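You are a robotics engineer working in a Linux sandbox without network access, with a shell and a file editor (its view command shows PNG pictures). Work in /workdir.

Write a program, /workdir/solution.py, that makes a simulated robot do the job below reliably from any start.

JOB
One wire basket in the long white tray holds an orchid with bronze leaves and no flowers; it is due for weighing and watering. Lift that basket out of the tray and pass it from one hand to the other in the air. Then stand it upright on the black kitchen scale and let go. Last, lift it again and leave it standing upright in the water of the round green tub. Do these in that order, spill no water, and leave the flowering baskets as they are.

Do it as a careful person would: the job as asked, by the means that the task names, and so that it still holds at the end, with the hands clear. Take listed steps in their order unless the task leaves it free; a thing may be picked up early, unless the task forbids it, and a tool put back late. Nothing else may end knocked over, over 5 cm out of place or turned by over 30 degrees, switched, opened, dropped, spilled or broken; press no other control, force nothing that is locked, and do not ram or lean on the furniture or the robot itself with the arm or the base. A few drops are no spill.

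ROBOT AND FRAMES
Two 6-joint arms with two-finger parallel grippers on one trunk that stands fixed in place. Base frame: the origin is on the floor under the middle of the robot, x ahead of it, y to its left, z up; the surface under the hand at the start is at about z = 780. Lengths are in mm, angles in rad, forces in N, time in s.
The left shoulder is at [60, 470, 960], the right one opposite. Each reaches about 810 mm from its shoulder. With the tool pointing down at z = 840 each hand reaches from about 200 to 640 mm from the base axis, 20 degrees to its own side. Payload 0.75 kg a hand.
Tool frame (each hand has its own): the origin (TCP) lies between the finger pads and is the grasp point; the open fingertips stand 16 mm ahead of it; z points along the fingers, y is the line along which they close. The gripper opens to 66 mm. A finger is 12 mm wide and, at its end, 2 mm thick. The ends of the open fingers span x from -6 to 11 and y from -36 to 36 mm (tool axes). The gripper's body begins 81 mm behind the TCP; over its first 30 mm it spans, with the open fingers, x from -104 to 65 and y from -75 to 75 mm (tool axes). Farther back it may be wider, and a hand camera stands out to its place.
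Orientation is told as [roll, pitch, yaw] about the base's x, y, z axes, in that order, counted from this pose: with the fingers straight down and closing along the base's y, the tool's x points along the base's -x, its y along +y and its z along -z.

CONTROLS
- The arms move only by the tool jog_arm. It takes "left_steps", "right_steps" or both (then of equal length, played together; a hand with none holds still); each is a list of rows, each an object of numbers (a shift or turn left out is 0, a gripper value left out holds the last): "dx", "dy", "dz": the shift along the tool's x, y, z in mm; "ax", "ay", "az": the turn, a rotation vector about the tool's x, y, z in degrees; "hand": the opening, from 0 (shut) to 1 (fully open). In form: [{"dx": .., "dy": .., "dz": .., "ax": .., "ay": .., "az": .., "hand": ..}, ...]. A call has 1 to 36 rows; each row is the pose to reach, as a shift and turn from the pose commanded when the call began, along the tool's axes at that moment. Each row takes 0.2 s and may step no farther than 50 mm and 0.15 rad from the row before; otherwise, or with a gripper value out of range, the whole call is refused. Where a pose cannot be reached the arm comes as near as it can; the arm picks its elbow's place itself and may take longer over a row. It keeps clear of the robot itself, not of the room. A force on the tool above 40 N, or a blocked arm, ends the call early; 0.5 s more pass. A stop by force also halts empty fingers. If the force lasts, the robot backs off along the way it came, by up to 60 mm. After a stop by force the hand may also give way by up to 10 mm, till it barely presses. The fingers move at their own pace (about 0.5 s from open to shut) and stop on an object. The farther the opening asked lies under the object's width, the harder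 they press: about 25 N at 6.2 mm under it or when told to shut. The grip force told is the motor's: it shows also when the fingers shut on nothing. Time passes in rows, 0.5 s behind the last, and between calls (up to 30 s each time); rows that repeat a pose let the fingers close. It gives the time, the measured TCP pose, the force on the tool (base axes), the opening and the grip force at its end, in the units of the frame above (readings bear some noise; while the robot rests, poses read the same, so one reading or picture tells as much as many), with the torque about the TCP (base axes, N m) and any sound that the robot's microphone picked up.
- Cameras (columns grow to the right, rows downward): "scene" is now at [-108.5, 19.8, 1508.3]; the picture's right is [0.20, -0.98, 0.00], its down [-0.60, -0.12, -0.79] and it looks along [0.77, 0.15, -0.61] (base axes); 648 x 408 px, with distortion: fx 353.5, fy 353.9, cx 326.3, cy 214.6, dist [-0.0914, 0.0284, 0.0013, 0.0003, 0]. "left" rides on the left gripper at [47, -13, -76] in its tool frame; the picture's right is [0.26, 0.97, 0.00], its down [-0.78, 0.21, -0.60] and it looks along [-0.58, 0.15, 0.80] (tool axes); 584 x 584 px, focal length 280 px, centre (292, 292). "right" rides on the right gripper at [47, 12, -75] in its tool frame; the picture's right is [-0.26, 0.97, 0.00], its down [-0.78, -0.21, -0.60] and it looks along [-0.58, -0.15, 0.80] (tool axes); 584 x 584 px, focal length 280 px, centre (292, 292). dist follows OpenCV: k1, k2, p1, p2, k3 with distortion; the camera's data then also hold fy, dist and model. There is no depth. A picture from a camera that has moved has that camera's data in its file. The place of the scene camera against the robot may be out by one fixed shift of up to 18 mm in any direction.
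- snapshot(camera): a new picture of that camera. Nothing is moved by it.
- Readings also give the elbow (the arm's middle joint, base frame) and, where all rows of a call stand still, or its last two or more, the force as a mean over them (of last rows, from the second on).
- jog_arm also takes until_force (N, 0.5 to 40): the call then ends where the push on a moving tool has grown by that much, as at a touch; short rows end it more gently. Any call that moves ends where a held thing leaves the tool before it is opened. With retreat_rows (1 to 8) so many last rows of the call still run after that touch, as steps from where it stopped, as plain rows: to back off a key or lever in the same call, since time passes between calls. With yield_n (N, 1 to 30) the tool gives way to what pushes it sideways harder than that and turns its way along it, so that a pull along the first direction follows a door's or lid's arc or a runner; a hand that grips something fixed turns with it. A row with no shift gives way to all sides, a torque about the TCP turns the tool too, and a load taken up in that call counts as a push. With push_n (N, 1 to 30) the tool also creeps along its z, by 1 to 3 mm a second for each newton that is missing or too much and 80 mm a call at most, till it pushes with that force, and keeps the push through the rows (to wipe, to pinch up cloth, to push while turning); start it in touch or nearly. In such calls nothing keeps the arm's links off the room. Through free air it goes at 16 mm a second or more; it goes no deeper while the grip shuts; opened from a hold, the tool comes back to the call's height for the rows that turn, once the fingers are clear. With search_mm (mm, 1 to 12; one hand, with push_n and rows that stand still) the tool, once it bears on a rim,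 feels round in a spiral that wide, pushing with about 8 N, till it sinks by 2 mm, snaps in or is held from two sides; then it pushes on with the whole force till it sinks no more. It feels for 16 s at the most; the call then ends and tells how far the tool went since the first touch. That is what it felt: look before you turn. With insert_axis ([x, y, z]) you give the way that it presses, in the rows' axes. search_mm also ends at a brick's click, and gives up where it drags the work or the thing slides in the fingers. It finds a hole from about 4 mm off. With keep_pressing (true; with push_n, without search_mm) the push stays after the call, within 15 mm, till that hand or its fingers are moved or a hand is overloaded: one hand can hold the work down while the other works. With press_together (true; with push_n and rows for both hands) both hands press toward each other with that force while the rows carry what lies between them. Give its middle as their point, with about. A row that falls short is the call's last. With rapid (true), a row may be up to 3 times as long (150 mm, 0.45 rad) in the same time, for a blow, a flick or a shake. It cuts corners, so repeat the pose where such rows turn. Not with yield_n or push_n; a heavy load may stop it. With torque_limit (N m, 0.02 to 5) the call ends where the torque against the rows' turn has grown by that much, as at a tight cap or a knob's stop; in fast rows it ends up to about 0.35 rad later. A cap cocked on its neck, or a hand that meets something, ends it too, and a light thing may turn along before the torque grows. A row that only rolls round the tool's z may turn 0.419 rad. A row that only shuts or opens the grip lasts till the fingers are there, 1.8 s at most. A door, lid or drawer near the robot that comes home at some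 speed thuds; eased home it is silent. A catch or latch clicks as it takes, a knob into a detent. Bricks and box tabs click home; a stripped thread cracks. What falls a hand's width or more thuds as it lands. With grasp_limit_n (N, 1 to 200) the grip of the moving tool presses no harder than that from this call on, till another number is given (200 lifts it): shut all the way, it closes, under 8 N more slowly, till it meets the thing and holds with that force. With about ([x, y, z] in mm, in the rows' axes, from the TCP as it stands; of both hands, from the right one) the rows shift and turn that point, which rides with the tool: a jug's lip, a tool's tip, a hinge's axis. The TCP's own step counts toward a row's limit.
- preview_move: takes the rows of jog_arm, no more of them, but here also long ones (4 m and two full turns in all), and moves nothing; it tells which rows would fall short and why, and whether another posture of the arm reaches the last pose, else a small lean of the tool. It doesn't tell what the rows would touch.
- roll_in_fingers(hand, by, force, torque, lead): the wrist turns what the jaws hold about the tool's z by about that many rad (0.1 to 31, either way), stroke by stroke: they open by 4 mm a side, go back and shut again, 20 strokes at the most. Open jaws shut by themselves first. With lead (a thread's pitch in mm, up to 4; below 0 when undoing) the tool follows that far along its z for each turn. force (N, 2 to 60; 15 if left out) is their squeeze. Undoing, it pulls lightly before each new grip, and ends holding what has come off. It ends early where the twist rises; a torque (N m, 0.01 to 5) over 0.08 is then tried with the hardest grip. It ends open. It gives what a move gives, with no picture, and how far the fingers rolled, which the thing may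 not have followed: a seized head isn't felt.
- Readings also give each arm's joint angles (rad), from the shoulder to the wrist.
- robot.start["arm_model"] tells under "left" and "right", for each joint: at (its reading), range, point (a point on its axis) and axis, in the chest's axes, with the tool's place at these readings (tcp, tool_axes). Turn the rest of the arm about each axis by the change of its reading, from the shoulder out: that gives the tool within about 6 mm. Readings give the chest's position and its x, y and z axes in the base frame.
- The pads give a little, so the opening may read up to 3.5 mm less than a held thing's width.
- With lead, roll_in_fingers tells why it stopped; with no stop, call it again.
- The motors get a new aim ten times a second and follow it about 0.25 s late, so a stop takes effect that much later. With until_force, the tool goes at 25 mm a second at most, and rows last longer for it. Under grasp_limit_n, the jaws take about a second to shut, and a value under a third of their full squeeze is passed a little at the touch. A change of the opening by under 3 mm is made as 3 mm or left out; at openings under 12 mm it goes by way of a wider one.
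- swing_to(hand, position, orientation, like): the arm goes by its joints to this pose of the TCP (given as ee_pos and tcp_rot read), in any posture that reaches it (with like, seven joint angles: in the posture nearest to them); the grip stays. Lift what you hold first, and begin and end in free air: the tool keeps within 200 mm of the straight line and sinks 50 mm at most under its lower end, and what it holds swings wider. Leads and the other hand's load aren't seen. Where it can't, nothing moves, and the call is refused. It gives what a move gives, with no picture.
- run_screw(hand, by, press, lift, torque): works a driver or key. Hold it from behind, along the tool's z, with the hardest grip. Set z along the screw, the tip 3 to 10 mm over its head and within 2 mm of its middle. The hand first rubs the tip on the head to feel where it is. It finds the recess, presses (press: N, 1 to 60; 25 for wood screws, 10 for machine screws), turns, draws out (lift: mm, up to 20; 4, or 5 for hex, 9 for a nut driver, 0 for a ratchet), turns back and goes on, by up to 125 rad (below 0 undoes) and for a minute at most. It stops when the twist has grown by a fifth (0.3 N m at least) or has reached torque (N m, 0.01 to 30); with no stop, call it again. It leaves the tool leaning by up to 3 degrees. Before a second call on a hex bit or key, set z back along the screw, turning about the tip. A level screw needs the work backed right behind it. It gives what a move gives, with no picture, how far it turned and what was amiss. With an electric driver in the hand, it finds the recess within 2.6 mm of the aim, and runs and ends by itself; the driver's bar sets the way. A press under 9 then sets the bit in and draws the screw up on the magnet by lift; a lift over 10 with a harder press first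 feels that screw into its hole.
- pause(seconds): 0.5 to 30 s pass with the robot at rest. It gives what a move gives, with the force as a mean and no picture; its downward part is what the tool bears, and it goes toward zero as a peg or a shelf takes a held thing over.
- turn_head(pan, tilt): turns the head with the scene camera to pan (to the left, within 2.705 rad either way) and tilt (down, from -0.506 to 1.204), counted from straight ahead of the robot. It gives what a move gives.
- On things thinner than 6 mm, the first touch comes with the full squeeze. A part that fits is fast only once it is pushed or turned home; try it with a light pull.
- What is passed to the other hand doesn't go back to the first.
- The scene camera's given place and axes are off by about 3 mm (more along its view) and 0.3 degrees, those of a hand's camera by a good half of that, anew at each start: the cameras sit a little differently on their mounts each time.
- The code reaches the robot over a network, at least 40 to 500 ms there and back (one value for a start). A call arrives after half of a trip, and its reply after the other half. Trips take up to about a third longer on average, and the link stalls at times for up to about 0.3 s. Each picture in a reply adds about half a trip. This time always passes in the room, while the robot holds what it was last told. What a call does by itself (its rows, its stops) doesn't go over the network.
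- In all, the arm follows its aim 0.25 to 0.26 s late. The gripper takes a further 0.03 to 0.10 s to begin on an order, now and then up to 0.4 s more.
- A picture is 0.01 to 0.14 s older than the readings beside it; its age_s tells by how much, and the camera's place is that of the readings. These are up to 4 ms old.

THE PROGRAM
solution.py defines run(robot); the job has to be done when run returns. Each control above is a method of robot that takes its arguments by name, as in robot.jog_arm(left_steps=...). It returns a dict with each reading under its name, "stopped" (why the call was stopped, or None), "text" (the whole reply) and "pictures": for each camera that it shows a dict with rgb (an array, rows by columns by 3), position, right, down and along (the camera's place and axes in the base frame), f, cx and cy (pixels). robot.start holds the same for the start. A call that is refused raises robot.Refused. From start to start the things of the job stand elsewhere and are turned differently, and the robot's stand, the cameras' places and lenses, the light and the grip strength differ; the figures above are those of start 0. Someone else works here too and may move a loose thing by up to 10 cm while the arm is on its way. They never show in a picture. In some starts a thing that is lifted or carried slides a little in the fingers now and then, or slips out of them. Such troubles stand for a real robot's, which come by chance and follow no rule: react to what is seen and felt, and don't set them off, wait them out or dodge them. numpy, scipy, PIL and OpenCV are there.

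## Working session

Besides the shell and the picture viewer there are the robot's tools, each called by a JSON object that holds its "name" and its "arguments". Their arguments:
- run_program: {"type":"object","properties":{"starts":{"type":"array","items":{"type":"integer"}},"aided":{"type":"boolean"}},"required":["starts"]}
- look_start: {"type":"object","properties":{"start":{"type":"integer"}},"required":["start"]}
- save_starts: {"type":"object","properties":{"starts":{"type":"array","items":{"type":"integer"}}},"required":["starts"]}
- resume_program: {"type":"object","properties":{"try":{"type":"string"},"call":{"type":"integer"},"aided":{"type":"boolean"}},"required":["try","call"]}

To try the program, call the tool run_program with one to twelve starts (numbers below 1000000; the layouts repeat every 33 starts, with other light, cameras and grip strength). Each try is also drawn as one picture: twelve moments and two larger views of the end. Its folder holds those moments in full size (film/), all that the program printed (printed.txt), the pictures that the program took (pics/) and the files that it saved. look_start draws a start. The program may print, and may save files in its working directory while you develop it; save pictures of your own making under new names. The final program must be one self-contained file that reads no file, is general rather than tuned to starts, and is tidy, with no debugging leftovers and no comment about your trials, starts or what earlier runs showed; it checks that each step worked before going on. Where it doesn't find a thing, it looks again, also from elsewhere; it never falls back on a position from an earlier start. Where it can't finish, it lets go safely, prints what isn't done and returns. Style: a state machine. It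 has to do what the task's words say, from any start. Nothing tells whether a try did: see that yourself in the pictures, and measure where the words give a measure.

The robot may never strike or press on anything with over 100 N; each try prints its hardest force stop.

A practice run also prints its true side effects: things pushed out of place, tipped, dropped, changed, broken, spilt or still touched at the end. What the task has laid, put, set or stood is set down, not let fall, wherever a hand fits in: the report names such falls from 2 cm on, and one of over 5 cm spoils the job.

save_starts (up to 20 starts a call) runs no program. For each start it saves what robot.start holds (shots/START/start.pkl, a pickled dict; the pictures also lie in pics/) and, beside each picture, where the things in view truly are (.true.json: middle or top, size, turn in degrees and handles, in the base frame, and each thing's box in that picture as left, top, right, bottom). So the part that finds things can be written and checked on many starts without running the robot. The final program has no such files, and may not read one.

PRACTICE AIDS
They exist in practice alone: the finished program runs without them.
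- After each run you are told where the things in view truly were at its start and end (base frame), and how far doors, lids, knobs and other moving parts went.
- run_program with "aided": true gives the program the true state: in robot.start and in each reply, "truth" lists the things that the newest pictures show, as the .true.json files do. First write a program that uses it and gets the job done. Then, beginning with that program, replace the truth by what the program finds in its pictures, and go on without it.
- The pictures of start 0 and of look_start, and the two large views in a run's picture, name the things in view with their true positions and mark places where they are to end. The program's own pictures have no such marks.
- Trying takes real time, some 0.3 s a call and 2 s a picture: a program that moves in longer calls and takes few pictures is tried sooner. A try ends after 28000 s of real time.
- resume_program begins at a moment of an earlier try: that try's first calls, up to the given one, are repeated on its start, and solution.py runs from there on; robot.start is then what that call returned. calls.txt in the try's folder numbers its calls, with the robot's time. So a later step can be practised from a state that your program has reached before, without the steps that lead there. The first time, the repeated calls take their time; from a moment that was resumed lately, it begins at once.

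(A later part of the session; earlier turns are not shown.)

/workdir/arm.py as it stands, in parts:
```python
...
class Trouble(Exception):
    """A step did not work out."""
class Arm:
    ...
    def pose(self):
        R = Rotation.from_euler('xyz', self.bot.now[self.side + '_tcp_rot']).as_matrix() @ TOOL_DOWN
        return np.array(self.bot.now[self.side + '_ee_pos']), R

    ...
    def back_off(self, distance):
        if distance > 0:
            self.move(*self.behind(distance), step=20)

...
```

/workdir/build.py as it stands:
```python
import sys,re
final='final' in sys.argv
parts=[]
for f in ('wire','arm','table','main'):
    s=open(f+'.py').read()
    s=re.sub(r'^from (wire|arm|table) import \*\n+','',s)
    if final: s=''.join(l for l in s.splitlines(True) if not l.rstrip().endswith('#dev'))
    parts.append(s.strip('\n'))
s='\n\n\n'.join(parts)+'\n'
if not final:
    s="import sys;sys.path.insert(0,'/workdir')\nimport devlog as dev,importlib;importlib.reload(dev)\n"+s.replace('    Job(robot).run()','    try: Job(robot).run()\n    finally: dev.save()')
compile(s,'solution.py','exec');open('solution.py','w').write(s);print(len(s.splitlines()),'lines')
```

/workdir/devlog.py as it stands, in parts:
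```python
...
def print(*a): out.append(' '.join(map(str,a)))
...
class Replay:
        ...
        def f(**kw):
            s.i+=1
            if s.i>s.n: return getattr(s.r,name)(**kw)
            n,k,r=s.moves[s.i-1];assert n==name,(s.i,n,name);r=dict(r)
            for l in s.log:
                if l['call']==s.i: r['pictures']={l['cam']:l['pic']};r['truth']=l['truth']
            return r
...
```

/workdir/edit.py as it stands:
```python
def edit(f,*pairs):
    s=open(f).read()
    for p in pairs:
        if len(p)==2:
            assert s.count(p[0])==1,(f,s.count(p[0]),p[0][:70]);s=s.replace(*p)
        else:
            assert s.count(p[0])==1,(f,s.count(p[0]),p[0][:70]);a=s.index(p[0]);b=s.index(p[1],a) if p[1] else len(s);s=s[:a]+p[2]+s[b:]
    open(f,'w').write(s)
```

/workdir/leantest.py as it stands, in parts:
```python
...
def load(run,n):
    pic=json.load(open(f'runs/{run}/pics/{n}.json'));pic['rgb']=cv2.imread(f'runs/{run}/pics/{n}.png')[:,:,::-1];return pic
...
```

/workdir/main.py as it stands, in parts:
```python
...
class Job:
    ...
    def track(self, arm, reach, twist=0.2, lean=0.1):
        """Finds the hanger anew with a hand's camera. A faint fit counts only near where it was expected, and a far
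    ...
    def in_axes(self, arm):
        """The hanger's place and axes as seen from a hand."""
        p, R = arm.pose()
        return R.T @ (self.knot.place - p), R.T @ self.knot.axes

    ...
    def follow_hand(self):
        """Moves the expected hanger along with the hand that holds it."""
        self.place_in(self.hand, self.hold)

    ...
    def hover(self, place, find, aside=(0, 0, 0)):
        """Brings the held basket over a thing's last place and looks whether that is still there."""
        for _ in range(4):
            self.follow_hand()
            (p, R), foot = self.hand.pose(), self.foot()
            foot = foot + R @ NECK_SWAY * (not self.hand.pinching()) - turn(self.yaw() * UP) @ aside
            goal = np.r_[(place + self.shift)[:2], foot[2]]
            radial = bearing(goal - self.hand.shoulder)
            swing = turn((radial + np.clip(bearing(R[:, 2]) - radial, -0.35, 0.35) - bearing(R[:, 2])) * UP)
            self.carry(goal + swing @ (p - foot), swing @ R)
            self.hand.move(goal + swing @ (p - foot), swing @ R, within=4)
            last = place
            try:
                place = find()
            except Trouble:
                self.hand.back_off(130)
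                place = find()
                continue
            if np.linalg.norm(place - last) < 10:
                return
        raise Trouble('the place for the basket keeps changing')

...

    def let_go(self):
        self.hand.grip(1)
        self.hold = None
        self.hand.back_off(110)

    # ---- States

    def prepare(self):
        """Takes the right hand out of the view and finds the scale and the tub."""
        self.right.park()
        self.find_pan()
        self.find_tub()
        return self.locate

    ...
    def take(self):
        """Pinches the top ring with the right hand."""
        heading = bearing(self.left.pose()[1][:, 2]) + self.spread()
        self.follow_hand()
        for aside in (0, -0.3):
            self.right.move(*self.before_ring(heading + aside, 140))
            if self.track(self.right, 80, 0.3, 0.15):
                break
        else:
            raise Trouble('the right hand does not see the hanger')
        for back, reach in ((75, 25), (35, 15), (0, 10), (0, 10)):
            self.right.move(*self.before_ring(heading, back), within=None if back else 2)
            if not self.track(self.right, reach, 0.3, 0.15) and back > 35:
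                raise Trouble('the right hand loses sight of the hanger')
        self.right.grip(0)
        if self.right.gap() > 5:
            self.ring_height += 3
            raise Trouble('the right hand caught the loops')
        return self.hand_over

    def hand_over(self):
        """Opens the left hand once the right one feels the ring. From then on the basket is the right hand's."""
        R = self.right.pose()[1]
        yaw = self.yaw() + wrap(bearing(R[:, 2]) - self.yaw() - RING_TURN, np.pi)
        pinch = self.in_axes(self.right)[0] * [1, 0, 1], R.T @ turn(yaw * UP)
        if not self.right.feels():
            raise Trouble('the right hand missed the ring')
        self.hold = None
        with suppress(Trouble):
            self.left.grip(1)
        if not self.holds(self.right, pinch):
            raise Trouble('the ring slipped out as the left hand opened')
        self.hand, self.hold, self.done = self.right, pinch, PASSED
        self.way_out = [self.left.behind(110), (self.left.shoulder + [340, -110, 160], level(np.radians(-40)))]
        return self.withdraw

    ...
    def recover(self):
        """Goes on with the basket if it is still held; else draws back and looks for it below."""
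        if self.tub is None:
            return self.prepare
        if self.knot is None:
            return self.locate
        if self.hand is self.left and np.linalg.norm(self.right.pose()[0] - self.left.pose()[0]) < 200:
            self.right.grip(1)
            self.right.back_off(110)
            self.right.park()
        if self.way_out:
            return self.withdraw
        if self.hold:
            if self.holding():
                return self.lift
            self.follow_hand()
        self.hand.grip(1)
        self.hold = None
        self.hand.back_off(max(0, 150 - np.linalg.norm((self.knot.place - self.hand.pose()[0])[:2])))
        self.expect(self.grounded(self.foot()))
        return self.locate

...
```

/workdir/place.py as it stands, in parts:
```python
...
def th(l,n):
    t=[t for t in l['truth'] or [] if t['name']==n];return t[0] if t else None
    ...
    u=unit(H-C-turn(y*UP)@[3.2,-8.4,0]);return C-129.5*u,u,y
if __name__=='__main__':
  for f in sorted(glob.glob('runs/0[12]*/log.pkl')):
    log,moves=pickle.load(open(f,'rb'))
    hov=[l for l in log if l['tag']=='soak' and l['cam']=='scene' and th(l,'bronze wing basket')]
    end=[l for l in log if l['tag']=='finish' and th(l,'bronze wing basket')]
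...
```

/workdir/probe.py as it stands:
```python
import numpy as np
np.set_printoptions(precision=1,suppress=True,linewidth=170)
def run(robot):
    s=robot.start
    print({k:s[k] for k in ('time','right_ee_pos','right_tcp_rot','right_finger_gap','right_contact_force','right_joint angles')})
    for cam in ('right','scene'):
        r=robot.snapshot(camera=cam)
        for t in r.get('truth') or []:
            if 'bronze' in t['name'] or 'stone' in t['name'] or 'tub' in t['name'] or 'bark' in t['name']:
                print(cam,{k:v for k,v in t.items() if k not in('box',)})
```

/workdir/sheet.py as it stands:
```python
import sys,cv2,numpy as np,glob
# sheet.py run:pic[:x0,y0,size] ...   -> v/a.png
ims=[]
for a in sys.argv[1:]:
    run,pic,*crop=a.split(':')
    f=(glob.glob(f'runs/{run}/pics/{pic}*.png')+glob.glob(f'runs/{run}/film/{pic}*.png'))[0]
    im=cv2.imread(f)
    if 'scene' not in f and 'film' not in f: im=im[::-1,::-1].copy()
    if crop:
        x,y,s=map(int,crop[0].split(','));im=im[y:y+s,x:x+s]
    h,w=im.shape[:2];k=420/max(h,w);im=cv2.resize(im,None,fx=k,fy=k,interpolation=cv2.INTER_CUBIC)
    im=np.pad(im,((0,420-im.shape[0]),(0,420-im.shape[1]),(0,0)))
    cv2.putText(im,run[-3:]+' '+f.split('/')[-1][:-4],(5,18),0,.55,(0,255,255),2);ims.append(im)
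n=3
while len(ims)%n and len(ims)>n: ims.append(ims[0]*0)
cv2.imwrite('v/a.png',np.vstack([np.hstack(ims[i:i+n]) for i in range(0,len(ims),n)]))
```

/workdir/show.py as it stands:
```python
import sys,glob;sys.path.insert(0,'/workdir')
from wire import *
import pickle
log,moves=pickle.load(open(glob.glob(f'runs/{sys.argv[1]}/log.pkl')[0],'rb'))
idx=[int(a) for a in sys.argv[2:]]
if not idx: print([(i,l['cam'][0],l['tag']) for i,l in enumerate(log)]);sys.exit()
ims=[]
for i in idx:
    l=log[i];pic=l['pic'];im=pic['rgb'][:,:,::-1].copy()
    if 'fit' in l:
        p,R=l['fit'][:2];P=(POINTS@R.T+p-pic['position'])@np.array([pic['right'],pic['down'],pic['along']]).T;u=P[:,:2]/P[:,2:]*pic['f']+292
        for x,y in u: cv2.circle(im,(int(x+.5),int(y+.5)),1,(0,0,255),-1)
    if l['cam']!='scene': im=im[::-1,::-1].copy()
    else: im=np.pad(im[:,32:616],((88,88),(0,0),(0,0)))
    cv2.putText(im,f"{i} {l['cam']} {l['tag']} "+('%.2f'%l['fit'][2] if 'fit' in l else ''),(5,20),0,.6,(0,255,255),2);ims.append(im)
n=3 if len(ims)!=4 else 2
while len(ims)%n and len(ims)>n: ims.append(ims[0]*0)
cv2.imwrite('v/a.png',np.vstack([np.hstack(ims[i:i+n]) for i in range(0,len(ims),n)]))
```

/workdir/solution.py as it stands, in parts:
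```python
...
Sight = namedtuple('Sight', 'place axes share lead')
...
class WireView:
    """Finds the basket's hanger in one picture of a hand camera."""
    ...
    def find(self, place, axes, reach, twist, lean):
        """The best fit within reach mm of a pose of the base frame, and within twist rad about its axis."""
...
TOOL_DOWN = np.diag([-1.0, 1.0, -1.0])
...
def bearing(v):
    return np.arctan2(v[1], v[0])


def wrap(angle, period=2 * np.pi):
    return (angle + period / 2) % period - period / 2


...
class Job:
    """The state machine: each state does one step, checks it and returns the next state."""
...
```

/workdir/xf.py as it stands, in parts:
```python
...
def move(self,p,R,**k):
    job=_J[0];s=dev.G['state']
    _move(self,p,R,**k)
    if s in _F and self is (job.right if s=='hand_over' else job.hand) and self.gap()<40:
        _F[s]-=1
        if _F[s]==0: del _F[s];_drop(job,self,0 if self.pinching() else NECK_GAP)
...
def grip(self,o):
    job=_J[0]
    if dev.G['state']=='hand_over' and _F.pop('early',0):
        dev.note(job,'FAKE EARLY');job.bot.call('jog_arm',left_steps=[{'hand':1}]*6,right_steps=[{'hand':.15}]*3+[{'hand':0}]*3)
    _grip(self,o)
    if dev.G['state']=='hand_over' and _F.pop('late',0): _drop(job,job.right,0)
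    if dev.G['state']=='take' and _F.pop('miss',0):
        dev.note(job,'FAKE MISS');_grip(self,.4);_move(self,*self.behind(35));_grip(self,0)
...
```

```bash
cd /workdir && grep -v "flex" runs/029_start85/dev.txt | cut -c1-190 | sed -n '8,62p'
```

```text
== grasp t=16 call 10 gaps 66.0 66.0 N 0.0 0.0
 [4] L ok 0.81 2 [764.  247.  988.6] d6 tool [ 0.2  5.6 83.7] yaw -97 up [ 2.6 -9. ] head -38 gap 66.0  TRUE [ 770.  274. 1007.] yaw -5 tilt 0 foot 784
 [5] L ok 0.78 2 [765.6 249.3 989.7] d3 tool [-8.2  3.  33.6] yaw -96 up [ 3.1 -9.7] head -38 gap 66.0  TRUE [ 770.  274. 1007.] yaw -5 tilt 0 foot 784
 [6] L ok 0.64 0 [767.7 250.  991.2] d3 tool [-14.4   2.6 -11.5] yaw -98 up [  2.6 -10.8] head -38 gap 66.0  TRUE [ 770.  274. 1007.] yaw -5 tilt 0 foot 784
== lift t=40 call 19 gaps 22.8 66.0 N 17.6 0.2
== fold t=52 call 23 gaps 21.0 66.0 N 11.7 0.1
 [7] found scale [433. -30. 798.] 0.66 err [5. 0.]  TRUE [ 788.  254. 1132.] yaw 4 tilt 4 foot 904
 [8] found tub [ 540.  -257.5  784. ] 0.76 0.92 err [10.  -7.5]  TRUE [ 788.  254. 1132.] yaw 4 tilt 4 foot 904
!! 27 jog_arm stopped in row 6 (left hand): the force on the tool passed its limit at 40 N (the readings []
!! 28 jog_arm stopped in row 6 (left hand): the force on the tool passed its limit at 40 N (the readings []
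!! 29 jog_arm stopped in row 16 (left hand): the force on the tool passed its limit at 40 N (the reading []
!! 33 jog_arm stopped in row 5 (left hand): the force on the tool passed its limit at 40 N (the readings []
== present t=92 call 38 gaps 20.6 66.0 N 10.1 0.0
 [9] L ok 0.49 11 [ 563.5  182.8 1063.4] d14 tool [ -2.7  -3.7 -11.5] yaw -142 up [  0.4 -16.7] head -97 gap 20.6  TRUE [ 563.  195. 1092.] yaw -54 tilt 1 foot 868
== take t=102 call 43 gaps 19.6 66.0 N 6.4 0.0
 [10] R ok 0.71 8 [ 447.9   -5.8 1085. ] d49 tool [-17.2 -45.7 162.4] yaw -14 up [ 3.8 -0.5] head 80 gap 66.0  TRUE [ 417.   -1. 1097.] yaw -10 tilt 7 foot 867
 [11] R ok 0.65 9 [ 445.1   -1.5 1087.7] d6 tool [ 3.2  3.5 77.9] yaw -12 up [ 4.  -0.5] head 80 gap 66.0  TRUE [ 418.   -1. 1097.] yaw -10 tilt 7 foot 867
 [12] R ok 0.46 13 [ 442.7   -2.2 1090.3] d4 tool [22.   5.6 36.2] yaw -18 up [ 6.  -1.4] head 80 gap 66.0  TRUE [ 418.   -1. 1097.] yaw -10 tilt 7 foot 867
 [13] R ok 0.40 9 [ 442.4   -0.6 1090.8] d2 tool [30.2  4.5  6.1] yaw -15 up [ 2.8 -5.4] head 80 gap 66.0  TRUE [ 418.   -1. 1096.] yaw -10 tilt 7 foot 867
 [14] R ok 0.50 13 [ 443.    -0.6 1089.8] d1 tool [30.1  1.2  7.8] yaw -15 up [ 2.1 -6.1] head 80 gap 66.0  TRUE [ 419.   -2. 1096.] yaw -10 tilt 8 foot 866
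  TROUBLE the right hand caught the loops 
== recover t=130 call 58 gaps 19.8 24.8 N 6.7 22.9
== lift t=137 call 61 gaps 19.8 65.6 N 6.7 0.1
== fold t=138 call 62 gaps 19.8 65.6 N 6.6 0.0
 [15] found scale [430.5 -27.5 798. ] 0.49 err [2.5 2.5]  TRUE [ 420.   -3. 1122.] yaw -10 tilt 8 foot 892
 [16] found tub [ 540.  -257.5  784. ] 0.75 0.93 err [10.  -7.5]  TRUE [ 419.   -3. 1122.] yaw -10 tilt 8 foot 892
== present t=138 call 64 gaps 19.8 65.6 N 6.6 0.0
 [17] L ok 0.41 12 [ 401.2  -18.5 1107.1] d7 tool [ -9.8  -5.8 -11.5] yaw -103 up [ 4.  -6.7] head -53 gap 19.8  TRUE [ 419.   -3. 1123.] yaw -10 tilt 8 foot 893
== take t=143 call 67 gaps 19.8 65.6 N 6.4 0.0
 [18] R ok 0.59 27 [ 449.     0.9 1077.4] d51 tool [-12.2 -46.8 164.8] yaw -104 up [  5.2 -10.9] head 80 gap 65.6  TRUE [ 419.    6. 1089.] yaw -10 tilt 8 foot 860
 [19] R ok 0.47 16 [ 445.7    9.5 1078.1] d9 tool [ 8.7  7.9 89.6] yaw -101 up [ 7.3 -8.7] head 81 gap 65.6  TRUE [ 419.    6. 1088.] yaw -10 tilt 8 foot 859
 [20] R ok 0.38 7 [ 444.7    8.2 1081. ] d3 tool [20.4  6.2 41.9] yaw -104 up [ 6.  -7.8] head 80 gap 65.6  TRUE [ 419.    7. 1088.] yaw -10 tilt 8 foot 858
 [21] R ok 0.32 4 [ 443.7    6.7 1081. ] d2 tool [33.5  6.1  6.3] yaw -106 up [ 5.1 -6. ] head 80 gap 65.6  TRUE [ 419.    7. 1087.] yaw -10 tilt 8 foot 857
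 [22] R ok 0.34 6 [ 439.7   -0.9 1079.2] d9 tool [37.3  6.8  0.4] yaw -122 up [8.5 1.2] head 80 gap 65.6  TRUE [ 419.    7. 1086.] yaw -10 tilt 8 foot 856
  TROUBLE the right hand caught the loops 
== recover t=164 call 79 gaps 19.8 20.2 N 6.7 22.9
== lift t=171 call 82 gaps 19.6 66.0 N 6.9 0.0
== fold t=173 call 83 gaps 19.6 66.0 N 6.1 0.0
 [23] found scale [430.5 -25.  798. ] 0.51 err [2.5 5. ]  TRUE [ 418.    7. 1116.] yaw -12 tilt 8 foot 886
 [24] found tub [ 540.  -257.5  784. ] 0.75 0.93 err [10.  -7.5]  TRUE [ 418.    7. 1116.] yaw -12 tilt 8 foot 886
== present t=173 call 85 gaps 19.6 66.0 N 6.1 0.0
 [25] L ok 0.52 15 [ 400.1   -7.3 1097.4] d4 tool [ -6.   -4.8 -11.5] yaw -105 up [ 7.1 -7.7] head -53 gap 19.6  TRUE [ 418.    7. 1116.] yaw -12 tilt 8 foot 886
== take t=178 call 88 gaps 19.6 66.0 N 6.2 0.1
 [26] R ok 0.57 27 [ 455.    10.2 1084.6] d59 tool [-11.6 -48.4 177.1] yaw -107 up [  6.1 -10.4] head 80 gap 66.0  TRUE [ 418.    4. 1096.] yaw -11 tilt 8 foot 867
 [27] R ok 0.41 11 [ 444.6    5.1 1087.1] d12 tool [12.8 16.7 76.7] yaw -105 up [ 6.8 -4.6] head 80 gap 66.0  TRUE [ 418.    4. 1095.] yaw -12 tilt 8 foot 866
 [28] R ok 0.36 8 [ 443.3   -2.5 1088.4] d8 tool [29.2  3.4 33.1] yaw -89 up [ 6.4 -9.3] head 80 gap 66.0  TRUE [ 418.    4. 1095.] yaw -12 tilt 8 foot 865
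 [29] R ok 0.40 8 [ 443.2    5.1 1087.8] d8 tool [32.7  6.2 17.8] yaw -105 up [ 1.6 -6.7] head 81 gap 66.0  TRUE [ 418.    4. 1094.] yaw -12 tilt 8 foot 864
 [30] R ok 0.35 5 [ 442.6    4.4 1088. ] d1 tool [35.9  2.1  9.9] yaw -106 up [ 1.9 -6. ] head 80 gap 66.0  TRUE [ 418.    3. 1094.] yaw -12 tilt 8 foot 864
  TROUBLE the right hand caught the loops 
== recover t=198 call 99 gaps 19.6 20.8 N 6.6 23.0
== lift t=205 call 102 gaps 19.6 66.0 N 6.6 0.1
== fold t=206 call 103 gaps 19.6 66.0 N 6.5 0.0
 [31] found scale [433. -25. 798.] 0.51 err [5. 5.]  TRUE [ 419.    2. 1117.] yaw -12 tilt 9 foot 887
 [32] found tub [ 540.  -257.5  784. ] 0.75 0.93 err [10.  -7.5]  TRUE [ 419.    2. 1117.] yaw -12 tilt 9 foot 887
== present t=206 call 105 gaps 19.6 66.0 N 6.5 0.0
```

```bash
cd /workdir && grep -v "flex" runs/029_start85/dev.txt | cut -c1-190 | sed -n '6,7p;$p'; grep -v "flex" runs/029_start85/dev.txt | cut -c1-190 | tail -5; python3 - <<'E'
import pickle,numpy as np
log,moves=pickle.load(open('/workdir/runs/029_start85/log.pkl','rb'))
for i,(n,k,r) in list(enumerate(moves,1))[-14:]:
    print(i,n,r['left_ee_pos'],r['left_finger_gap'],r['left_contact_force'],r['stopped'])
E
python3 show.py 029_start85 3 4 10 && python3 - <<'E'
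import cv2,numpy as np
a=cv2.imread('/workdir/v/a.png');f=cv2.imread('/workdir/runs/029_start85/film.png')[600:,:640]
ims=[cv2.resize(a[y:y+280,x:x+280],(400,400),interpolation=cv2.INTER_CUBIC) for x,y in ((150,200),(584+150,200),(1168+150,230))]
cv2.imwrite('/workdir/v/a.png',np.vstack([np.hstack(ims),np.pad(f,((0,0),(0,560),(0,0)))]))
E
```

```text
== approach t=10 call 7 gaps 66.0 66.0 N 0.0 0.1
 [3] L ok 0.87 1 [761.2 242.3 987.6] d53 tool [ 37.9 -44.5 131.4] yaw -8 up [-2.  -5.7] head -15 gap 66.0  TRUE [ 770.  274. 1007.] yaw -5 tilt 0 foot 784
== give_up t=390 call 215 gaps 19.6 66.0 N 6.3 0.0
 [70] R ok 0.38 7 [ 443.3   -0.2 1083.9] d2 tool [44.6  4.3 11.3] yaw -113 up [ 0.7 -6.7] head 79 gap 66.0  TRUE [ 419.    3. 1090.] yaw -11 tilt 7 foot 860
== hand_over t=383 call 212 gaps 19.6 0.0 N 5.7 17.7
  TROUBLE the right hand missed the ring 
== recover t=383 call 212 gaps 19.6 0.0 N 5.7 17.7
== give_up t=390 call 215 gaps 19.6 66.0 N 6.3 0.0
217 jog_arm [412.0, -18.0, 1050.0] 19.6 [-1.3, -0.5, 3.7] None
218 jog_arm [411.2, -19.0, 1044.7] 19.6 [-0.5, -0.7, 3.6] None
219 jog_arm [411.4, -19.2, 1039.1] 19.6 [0.5, -2.0, 3.4] None
220 jog_arm [411.4, -18.6, 1032.9] 19.6 [1.9, -2.4, 4.4] None
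221 jog_arm [411.8, -19.1, 1027.8] 19.6 [0.2, 0.3, 4.0] None
222 jog_arm [411.9, -19.0, 1022.9] 19.6 [0.8, -2.6, 3.8] None
223 jog_arm [411.4, -18.6, 1016.9] 19.6 [0.0, -2.8, 4.1] None
224 jog_arm [411.4, -18.3, 1010.0] 19.6 [1.7, -3.4, 4.2] None
225 jog_arm [411.4, -18.4, 1003.7] 19.6 [1.3, -2.2, 4.0] None
226 jog_arm [411.2, -18.0, 1003.3] 19.6 [-3.0, 3.7, 6.8] None
227 jog_arm [411.3, -17.6, 1003.3] 19.4 [-4.3, 6.1, 8.9] None
228 jog_arm [411.0, -18.0, 1002.9] 19.6 [-2.7, 2.7, 1.9] None
229 jog_arm [411.1, -18.0, 999.5] 66.0 [1.1, -2.8, 0.4] None
230 jog_arm [346.2, 69.5, 1005.5] 66.0 [9.0, -10.1, -13.3] None
```

View /workdir/v/a.png

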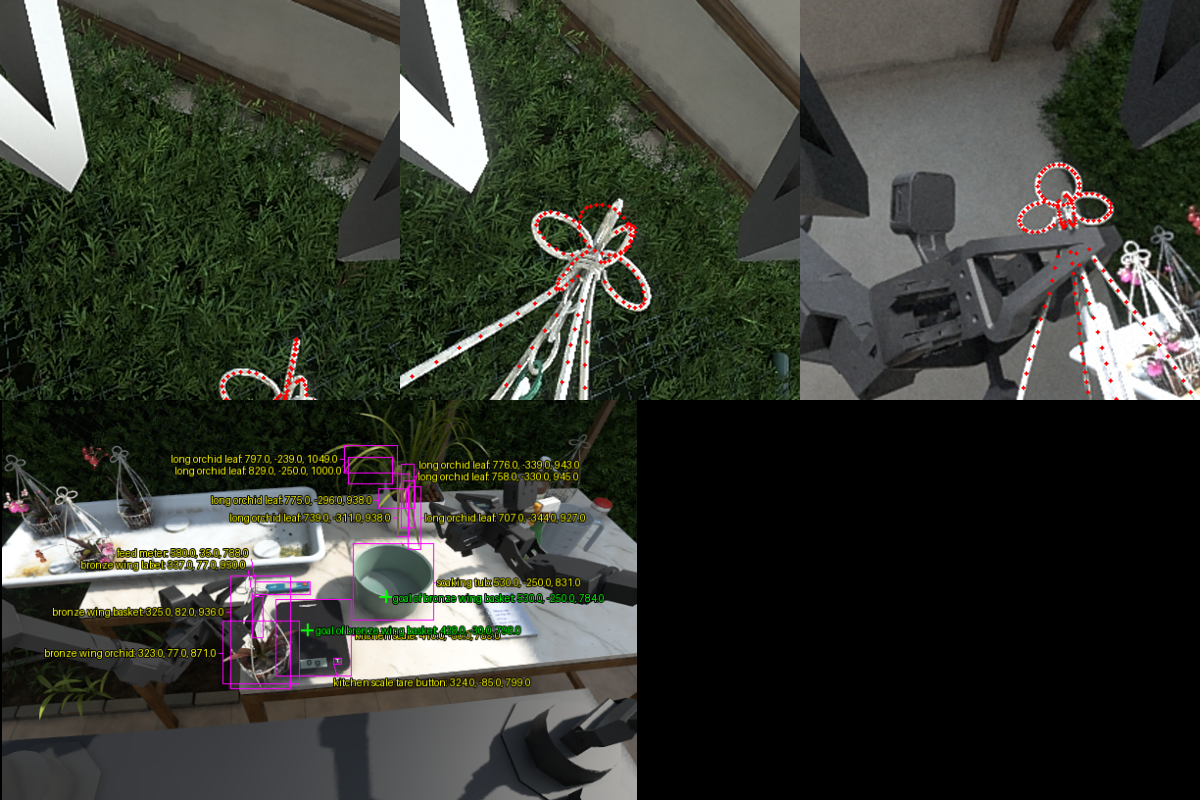

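```bash
cd /workdir && cp solution.py dev_build.py && sed -e "s/('right','scene')/('left','scene')/" -e "s/right_/left_/g" -e "s/if 'bronze' in t.*/if cam=='left' and t['name']=='bronze wing basket':/" probe.py > solution.py && cat > votes.py <<'E'
from place import *
from multiprocessing import Pool
np.set_printoptions(precision=1,suppress=True,linewidth=170)
def one(f):
    log,moves=pickle.load(open(f,'rb'));out=[]
    tk=[l for l in log if l['tag']=='take' and 'fit' in l][:3]
    for l in tk:
        b=th(l,'bronze wing basket')
        if not b: continue
        r=l['r'];R=Rotation.from_euler('xyz',r['right_tcp_rot']).as_matrix()@TOOL_DOWN
        p,A,reach,tw,lean=l['prior']
        s=WireView(l['pic'],(np.array(r['right_ee_pos']),R),r['right_finger_gap']).find(p,A,reach,1.5,lean)
        e=wrap(bearing(s.axes[:,0])-np.radians(b['yaw']+45))
        out.append('%+3.0f%s'%(s.lead*(1 if abs(np.cos(e))>0.7 else -1),'h' if np.cos(e)<-0.7 else ' '))
    left=['%+.0f'%(l['fit'][3]*(1 if abs(np.cos(bearing(l['fit'][1][:,0])-np.radians(th(l,'bronze wing basket')['yaw']+45)))>0.7 else -1)) for l in log if l['cam']=='left' and 'fit' in l and l['prior'][3]>1 and th(l,'bronze wing basket')]
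    return f[5:8]+f[14:-8]+' L'+','.join(left)+' R'+''.join(out)
if __name__=='__main__':
  with Pool(3) as p: print(' | '.join(p.map(one,sorted(glob.glob('runs/0[12]*/log.pkl'))[-42:])))
E
time python3 votes.py
```

```text
01517 L+9,+5 R +5  +4  +2  | 01518 L+4,+6 R +4  +2  +0  | 01519 L+1,+1,-2,-1,+3 R | 0158 L+4,+5,+8 R +6  +4  +2  | 01619 L+1,+1,-2,-1,+3 R | 01719 L+1,+1,-2,-1,+3 R | 01819 L+2,+39,+36,+1,+4 R +3  +7  +4  | 01841 L+5,+7 R +6  +4  +2  | 01851 L+4,+6 R +3  +3  -0  | 01852 L+1,+0,-1,+0,+1 R +4  +6  +5  | 01933 L+6,+5 R +7  +3  +2  | 01934 L+3,+4,+3,+1,+6,+4 R +2  +3  +4  | 01935 L+8,+7 R +2  +2  +2  | 01936 L+9,+7 R +3  +5  +3  | 01937 L+6,+5 R +2  +3  +2  | 01938 L+4,+7 R +4  +4  +4  | 01939 L+8,+6 R +3  +4  +1  | 01940 L-0,+4,+3,+0 R +1  +4  +3  | 02035 L-0,-4,-5,-4,-4,-3,-5,-3,-4,-3,-4,-4,-4,-3,-3,-5,-4 R | 02042 L+7,+8 R +3  +2  +2  | 02044 L-2,+8,+7,+7,+7 R +2h +4  +5  | 02045 L+6,+7 R +4  +4  +2  | 02143 L+1,+4,+7 R +3  +2  +5  | 02146 L+0,+2,+4,+4,+6 R -0  +2  +3  | 02147 L+5,+5 R +4  +2  +2  | 02148 L+1,-0,+7,+6 R +2  +3  +0  | 023101 L+5,+6 R +1  +5  +2  | 023111 L+5,+7 R +5  +5  +3  | 023113 L+7,+8 R +1  +4  +1  | 023114 L+7,+6 R +5  +5  +3  | 023115 L+6,+6 R +3  +1  +4  | 023116 L+8,+7 R +3  +4  +3  | 024102 L+8,+7,+6,+6 R +2  +4  +2  | 024104 L+4,+7,+3,+6,+8 R +4  +3  +4  | 024106 L-5,-40,+2,+1,+4,+5,+7 R -1  +3  +1  | 024108 L+3,+9 R +7  +4  +3  | 02974 L+7,+7 R +7  +5  +3  | 02975 L+2,+7,+9 R +1  +2  +2  | 02978 L+6,+5 R +3  +0  +4  | 02984 L+4,+6,+6 R +3  +2  -1  | 02985 L+1,-2,-2,-0 R +8  +9  +5h | 02999 L+8,+5 R +4  +2  +2 
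real	2m56.077s
user	5m24.304s
sys	0m5.205s
```

{"name": "resume_program", "arguments": {"try": "029_start85", "call": 229, "aided": true}}

```text
start 85: the program ran to its end; ended at 407 s after 2 calls; force stops 4, the hardest at 40 N; side effects: basket bronze is still touched; picture: runs/030_start85/film.png
truly, at the start (base frame, mm): bronze wing basket middle [768.0, 283.0, 914.0], turned -50.0 degrees; kitchen scale pan top [428.0, -30.0, 798.0], turned -90.0 degrees; soak tub top [530.0, -250.0, 784.0], turned -90.0 degrees; kitchen scale tare button middle [324.0, -85.0, 799.0], slid to -0.0 (shut 0.0, open 2.0); kitchen scale middle [410.0, -30.0, 789.0], turned -90.0 degrees; soaking tub middle [530.0, -250.0, 831.0], turned -90.0 degrees; feed meter key middle [580.0, -26.0, 797.0], slid to -0.0 (shut 0.0, open 2.0); feed meter middle [580.0, 35.0, 788.0], turned -90.0 degrees; lava stone middle [718.0, 617.0, 829.0], turned -105.0 degrees
truly, at the end (base frame, mm): bronze wing basket middle [391.0, -6.0, 931.0], turned -58.0 degrees; kitchen scale pan top [428.0, -30.0, 798.0], turned -90.0 degrees; soak tub top [530.0, -250.0, 784.0], turned -90.0 degrees; bronze wing label middle [403.0, -12.0, 944.0], turned to 1.1 degrees (shut -35.0, open 50.0); bronze wing orchid middle [388.0, -11.0, 866.0], turned -57.0 degrees; kitchen scale middle [410.0, -30.0, 789.0], turned -90.0 degrees; kitchen scale tare button middle [324.0, -85.0, 799.0], slid to -0.0 (shut 0.0, open 2.0); feed meter middle [580.0, 35.0, 788.0], turned -90.0 degrees; soaking tub middle [530.0, -250.0, 831.0], turned -90.0 degrees; long orchid leaf middle [707.0, -344.0, 927.0], turned to -0.0 degrees (shut -60.0, open 70.0); long orchid leaf middle [739.0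, -311.0, 938.0], turned to 0.0 degrees (shut -60.0, open 70.0); long orchid leaf middle [758.0, -330.0, 945.0], turned to 0.0 degrees (shut -60.0, open 70.0); long orchid leaf middle [797.0, -239.0, 1049.0], turned to -0.0 degrees (shut -60.0, open 70.0); long orchid leaf middle [775.0, -296.0, 938.0], turned to 0.0 degrees (shut -60.0, open 70.0); long orchid leaf middle [776.0, -339.0, 943.0], turned to 0.1 degrees (shut -60.0, open 70.0); long orchid leaf middle [829.0, -250.0, 1000.0], turned to 0.0 degrees (shut -60.0, open 70.0)
truly, parts that move: kitchen scale tare button slides from 0 (shut) to 2 (open) mm: -0 at the start, -0 to -0 on the way, -0 at the end; feed meter key slides from 0 (shut) to 2 (open) mm: -0 at the start, -0 to -0 on the way, -0 at the end; long orchid leaf turns from -60 (shut) to 70 (open) degrees: -0 at the start, -0 to -0 on the way, -0 at the end; long orchid leaf turns from -60 (shut) to 70 (open) degrees: 0 at the start, 0 to 0 on the way, 0 at the end; long orchid leaf turns from -60 (shut) to 70 (open) degrees: 0 at the start, 0 to 0 on the way, 0 at the end; long orchid leaf turns from -60 (shut) to 70 (open) degrees: -0 at the start, -0 to -0 on the way, -0 at the end; long orchid leaf turns from -60 (shut) to 70 (open) degrees: 0 at the start, 0 to 0 on the way, 0 at the end; long orchid leaf turns from -60 (shut) to 70 (open) degrees: 0.1 at the start, 0.1 to 0.1 on the way, 0.1 at the end
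{'time': 406.4, 'left_ee_pos': [411.3, -18.2, 999.3], 'left_tcp_rot': [3.124, -1.398, 2.222], 'left_finger_gap': 66.0, 'left_contact_force': [1.5, -1.7, 0.0], 'left_joint angles': [0.951, 0.532, 0.0, 1.876, 0.016, -1.009, -0.014]}
left {'name': 'bronze wing basket', 'centre': [391.0, -6.0, 931.0], 'size': [104.0, 104.0, 259.0], 'yaw': -58.0, 'tilt': 6, 'foot_top_z': [796.0, 1066.0], 'handles': [[401.0, -12.0, 1024.0]]}
```

```bash
cd /workdir && cp final_v1.py solution.py && p=$(ls runs/030_start85/pics | grep left.png | tail -1); s=$(ls runs/030_start85/pics | grep scene.png | tail -1); python3 sheet.py 030_start85:${p%.png} 030_start85:${s%.png}:190,130,180 029_start85:11_:170,130,200
```

```text
(no output)
```

View /workdir/v/a.png

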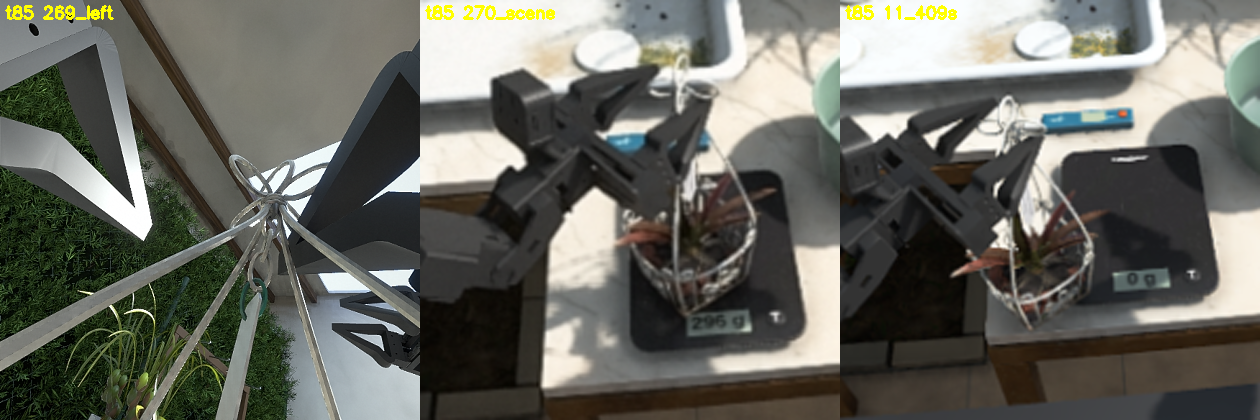

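```bash
cd /workdir && python3 - <<'E'
from edit import edit
edit('main.py',
("""    def let_go(self):
        self.hand.grip(1)
        self.hold = None
        self.hand.back_off(110)
""","""    def let_go(self):
        \"\"\"Opens the fingers and draws back. A hanger that leans on a finger would come along, so it gets room first.\"\"\"
        self.follow_hand()
        self.hand.grip(1)
        self.hold = None
        for _ in range(3):
            aside = self.in_axes(self.hand)[0][1] if self.track(self.hand, 35, 0.4, 0.15) else 0
            if abs(aside) < 18:
                break
            p, R = self.hand.pose()
            self.hand.move(p + 0.7 * aside * R[:, 1], R, step=15)
        self.hand.back_off(110)
"""),
("""        self.follow_hand()
        for aside in (0, -0.3):
""","""        self.follow_hand()
        self.knot = self.knot._replace(lead=min(self.knot.lead, 5))  # opens the vote on the ring to the right camera
        for aside in (0, -0.3):
"""),
("""        for back, reach in ((75, 25), (35, 15), (0, 10), (0, 10)):
""","""        for back, reach in ((75, 25), (35, 15), (0, 10), (0, 10)):
            axes = self.in_axes(self.left)[1]
            if abs(axes[:, 0] @ self.hold[1][:, 0]) < 0.7:
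                self.hold = self.hold[0], axes
                raise Trouble('the ring stands crosswise to the right hand')
"""),
("""            raise Trouble('the right hand missed the ring')
""","""            self.ring_height -= 3
            raise Trouble('the right hand missed the ring')
"""),
("self.left.pose()[0]) < 200:","self.left.pose()[0]) < 260:"))
E
python3 build.py && cat xf.py faults.txt
```

```text
1120 lines
import fcntl
def _faults():
    with open('/workdir/faults.txt','r+') as f:
        fcntl.flock(f,fcntl.LOCK_EX);L=f.read().splitlines();f.seek(0);f.truncate();f.write('\n'.join(L[1:]))
    return eval(L[0]) if L else {}
_F={}
_init=Job.__init__
def init(self,robot):
    _F.clear();_F.update(_faults());print('FAULTS',_F);_init(self,robot)
Job.__init__=init
_search=Job.search
def search(self,name,find,gaze):
    f=_search(self,name,find,gaze)
    return f+np.r_[_F.pop(name),0] if name in _F else f
Job.search=search
def _drop(job,arm,gap):
    dev.note(job,'FAKE SLIP');job.bot.call('jog_arm',**{arm.side+'_steps':[{'hand':.9 if gap else .15}]*3+[{'hand':gap/66}]*3})
_move=Arm.move
_J=[]
_run=Job.run
def jrun(self): _J[:]=[self];_run(self)
Job.run=jrun
def move(self,p,R,**k):
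    job=_J[0];s=dev.G['state']
    _move(self,p,R,**k)
    if s in _F and self is (job.right if s=='hand_over' else job.hand) and self.gap()<40:
        _F[s]-=1
        if _F[s]==0: del _F[s];_drop(job,self,0 if self.pinching() else NECK_GAP)
Arm.move=move
_grip=Arm.grip
def grip(self,o):
    job=_J[0]
    if dev.G['state']=='hand_over' and _F.pop('early',0):
        dev.note(job,'FAKE EARLY');job.bot.call('jog_arm',left_steps=[{'hand':1}]*6,right_steps=[{'hand':.15}]*3+[{'hand':0}]*3)
    _grip(self,o)
    if dev.G['state']=='hand_over' and _F.pop('late',0): _drop(job,job.right,0)
    if dev.G['state']=='take' and _F.pop('miss',0):
        dev.note(job,'FAKE MISS');_grip(self,.4);_move(self,*self.behind(35));_grip(self,0)
Arm.grip=grip
_rise=Arm.rise
def rise(self,h):
    if 'rise' in _F: _rise(self,_F.pop('rise'));_drop(_J[0],self,NECK_GAP);h=40
    _rise(self,h)
Arm.rise=rise
```

```bash
cd /workdir && python3 build.py >/dev/null && cp solution.py dev_build.py && cat >> solution.py <<'E'


def run(robot):
    import pickle
    log,moves=pickle.load(open('/workdir/runs/029_start85/log.pkl','rb'))
    robot.start.update({k:v for k,v in log[0]['r'].items() if k not in robot.start})
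    job=Job(robot);l=[l for l in log if l['cam']=='left' and 'fit' in l][-1]
    R=Rotation.from_euler('xyz',l['r']['left_tcp_rot']).as_matrix()@TOOL_DOWN
    job.knot=Sight(*l['fit']);job.hold=R.T@(job.knot.place-l['r']['left_ee_pos']),R.T@job.knot.axes
    job.let_go();job.track(job.left,50,.5);print('\n'.join(dev.out))
E
```

```text
(no output)
```

{"name": "resume_program", "arguments": {"try": "029_start85", "call": 228, "aided": true}}

```text
start 85: the program ran to its end; ended at 414 s after 6 calls; force stops 4, the hardest at 40 N; side effects: none; picture: runs/031_start85/film.png
truly, at the start (base frame, mm): bronze wing basket middle [768.0, 283.0, 914.0], turned -50.0 degrees; kitchen scale pan top [428.0, -30.0, 798.0], turned -90.0 degrees; soak tub top [530.0, -250.0, 784.0], turned -90.0 degrees; kitchen scale tare button middle [324.0, -85.0, 799.0], slid to -0.0 (shut 0.0, open 2.0); kitchen scale middle [410.0, -30.0, 789.0], turned -90.0 degrees; soaking tub middle [530.0, -250.0, 831.0], turned -90.0 degrees; feed meter key middle [580.0, -26.0, 797.0], slid to -0.0 (shut 0.0, open 2.0); feed meter middle [580.0, 35.0, 788.0], turned -90.0 degrees; lava stone middle [718.0, 617.0, 829.0], turned -105.0 degrees
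truly, at the end (base frame, mm): bronze wing basket middle [399.0, -7.0, 927.0], turned -54.0 degrees; kitchen scale pan top [428.0, -30.0, 798.0], turned -90.0 degrees; soak tub top [530.0, -250.0, 784.0], turned -90.0 degrees; bronze wing label middle [409.0, -13.0, 942.0], turned to 0.5 degrees (shut -35.0, open 50.0); bronze wing orchid middle [402.0, -9.0, 862.0], turned -53.0 degrees; kitchen scale middle [410.0, -30.0, 789.0], turned -90.0 degrees; kitchen scale tare button middle [324.0, -85.0, 799.0], slid to -0.0 (shut 0.0, open 2.0); feed meter middle [580.0, 35.0, 788.0], turned -90.0 degrees; soaking tub middle [530.0, -250.0, 831.0], turned -90.0 degrees; long orchid leaf middle [707.0, -344.0, 927.0], turned to -0.0 degrees (shut -60.0, open 70.0); long orchid leaf middle [739.0, -311.0, 938.0], turned to 0.0 degrees (shut -60.0, open 70.0); long orchid leaf middle [758.0, -330.0, 945.0], turned to 0.0 degrees (shut -60.0, open 70.0); long orchid leaf middle [797.0, -239.0, 1049.0], turned to -0.0 degrees (shut -60.0, open 70.0); long orchid leaf middle [775.0, -296.0, 938.0], turned to 0.0 degrees (shut -60.0, open 70.0); long orchid leaf middle [776.0, -339.0, 943.0], turned to 0.1 degrees (shut -60.0, open 70.0); long orchid leaf middle [829.0, -250.0, 1000.0], turned to 0.0 degrees (shut -60.0, open 70.0)
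truly, parts that move: kitchen scale tare button slides from 0 (shut) to 2 (open) mm: -0 at the start, -0 to -0 on the way, -0 at the end; feed meter key slides from 0 (shut) to 2 (open) mm: -0 at the start, -0 to -0 on the way, -0 at the end; long orchid leaf turns from -60 (shut) to 70 (open) degrees: -0 at the start, -0 to -0 on the way, -0 at the end; long orchid leaf turns from -60 (shut) to 70 (open) degrees: 0 at the start, 0 to 0 on the way, 0 at the end; long orchid leaf turns from -60 (shut) to 70 (open) degrees: 0 at the start, 0 to 0 on the way, 0 at the end; long orchid leaf turns from -60 (shut) to 70 (open) degrees: -0 at the start, -0 to -0 on the way, -0 at the end; long orchid leaf turns from -60 (shut) to 70 (open) degrees: 0 at the start, 0 to 0 on the way, 0 at the end; long orchid leaf turns from -60 (shut) to 70 (open) degrees: 0.1 at the start, 0.1 to 0.1 on the way, 0.1 at the end
 [0] L ok 0.54 18 [ 389.9  -28.2 1007. ] d20 tool [ -7.7 -22.9  -2.9] yaw -104 up [-1.3 -7.1] head -54 gap 66.0  TRUE [ 406.  -12. 1022.] yaw -8 tilt 2 foot 798
 [1] L ok 0.55 20 [ 385.1  -31.6 1006.1] d6 tool [ -5.2 -12.9  -4.4] yaw -102 up [-1.  -8.9] head -54 gap 66.0  TRUE [ 401.  -16. 1021.] yaw -9 tilt 0 foot 798
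 [2] L ok 0.73 33 [ 382.4  -35.3 1005.5] d5 tool [ 22.2 -17.4 102.7] yaw -102 up [-2.3 -4.9] head -53 gap 66.0  TRUE [ 401.  -16. 1021.] yaw -9 tilt 0 foot 798
```

```bash
cd /workdir && python3 build.py
```

```text
1120 lines
```

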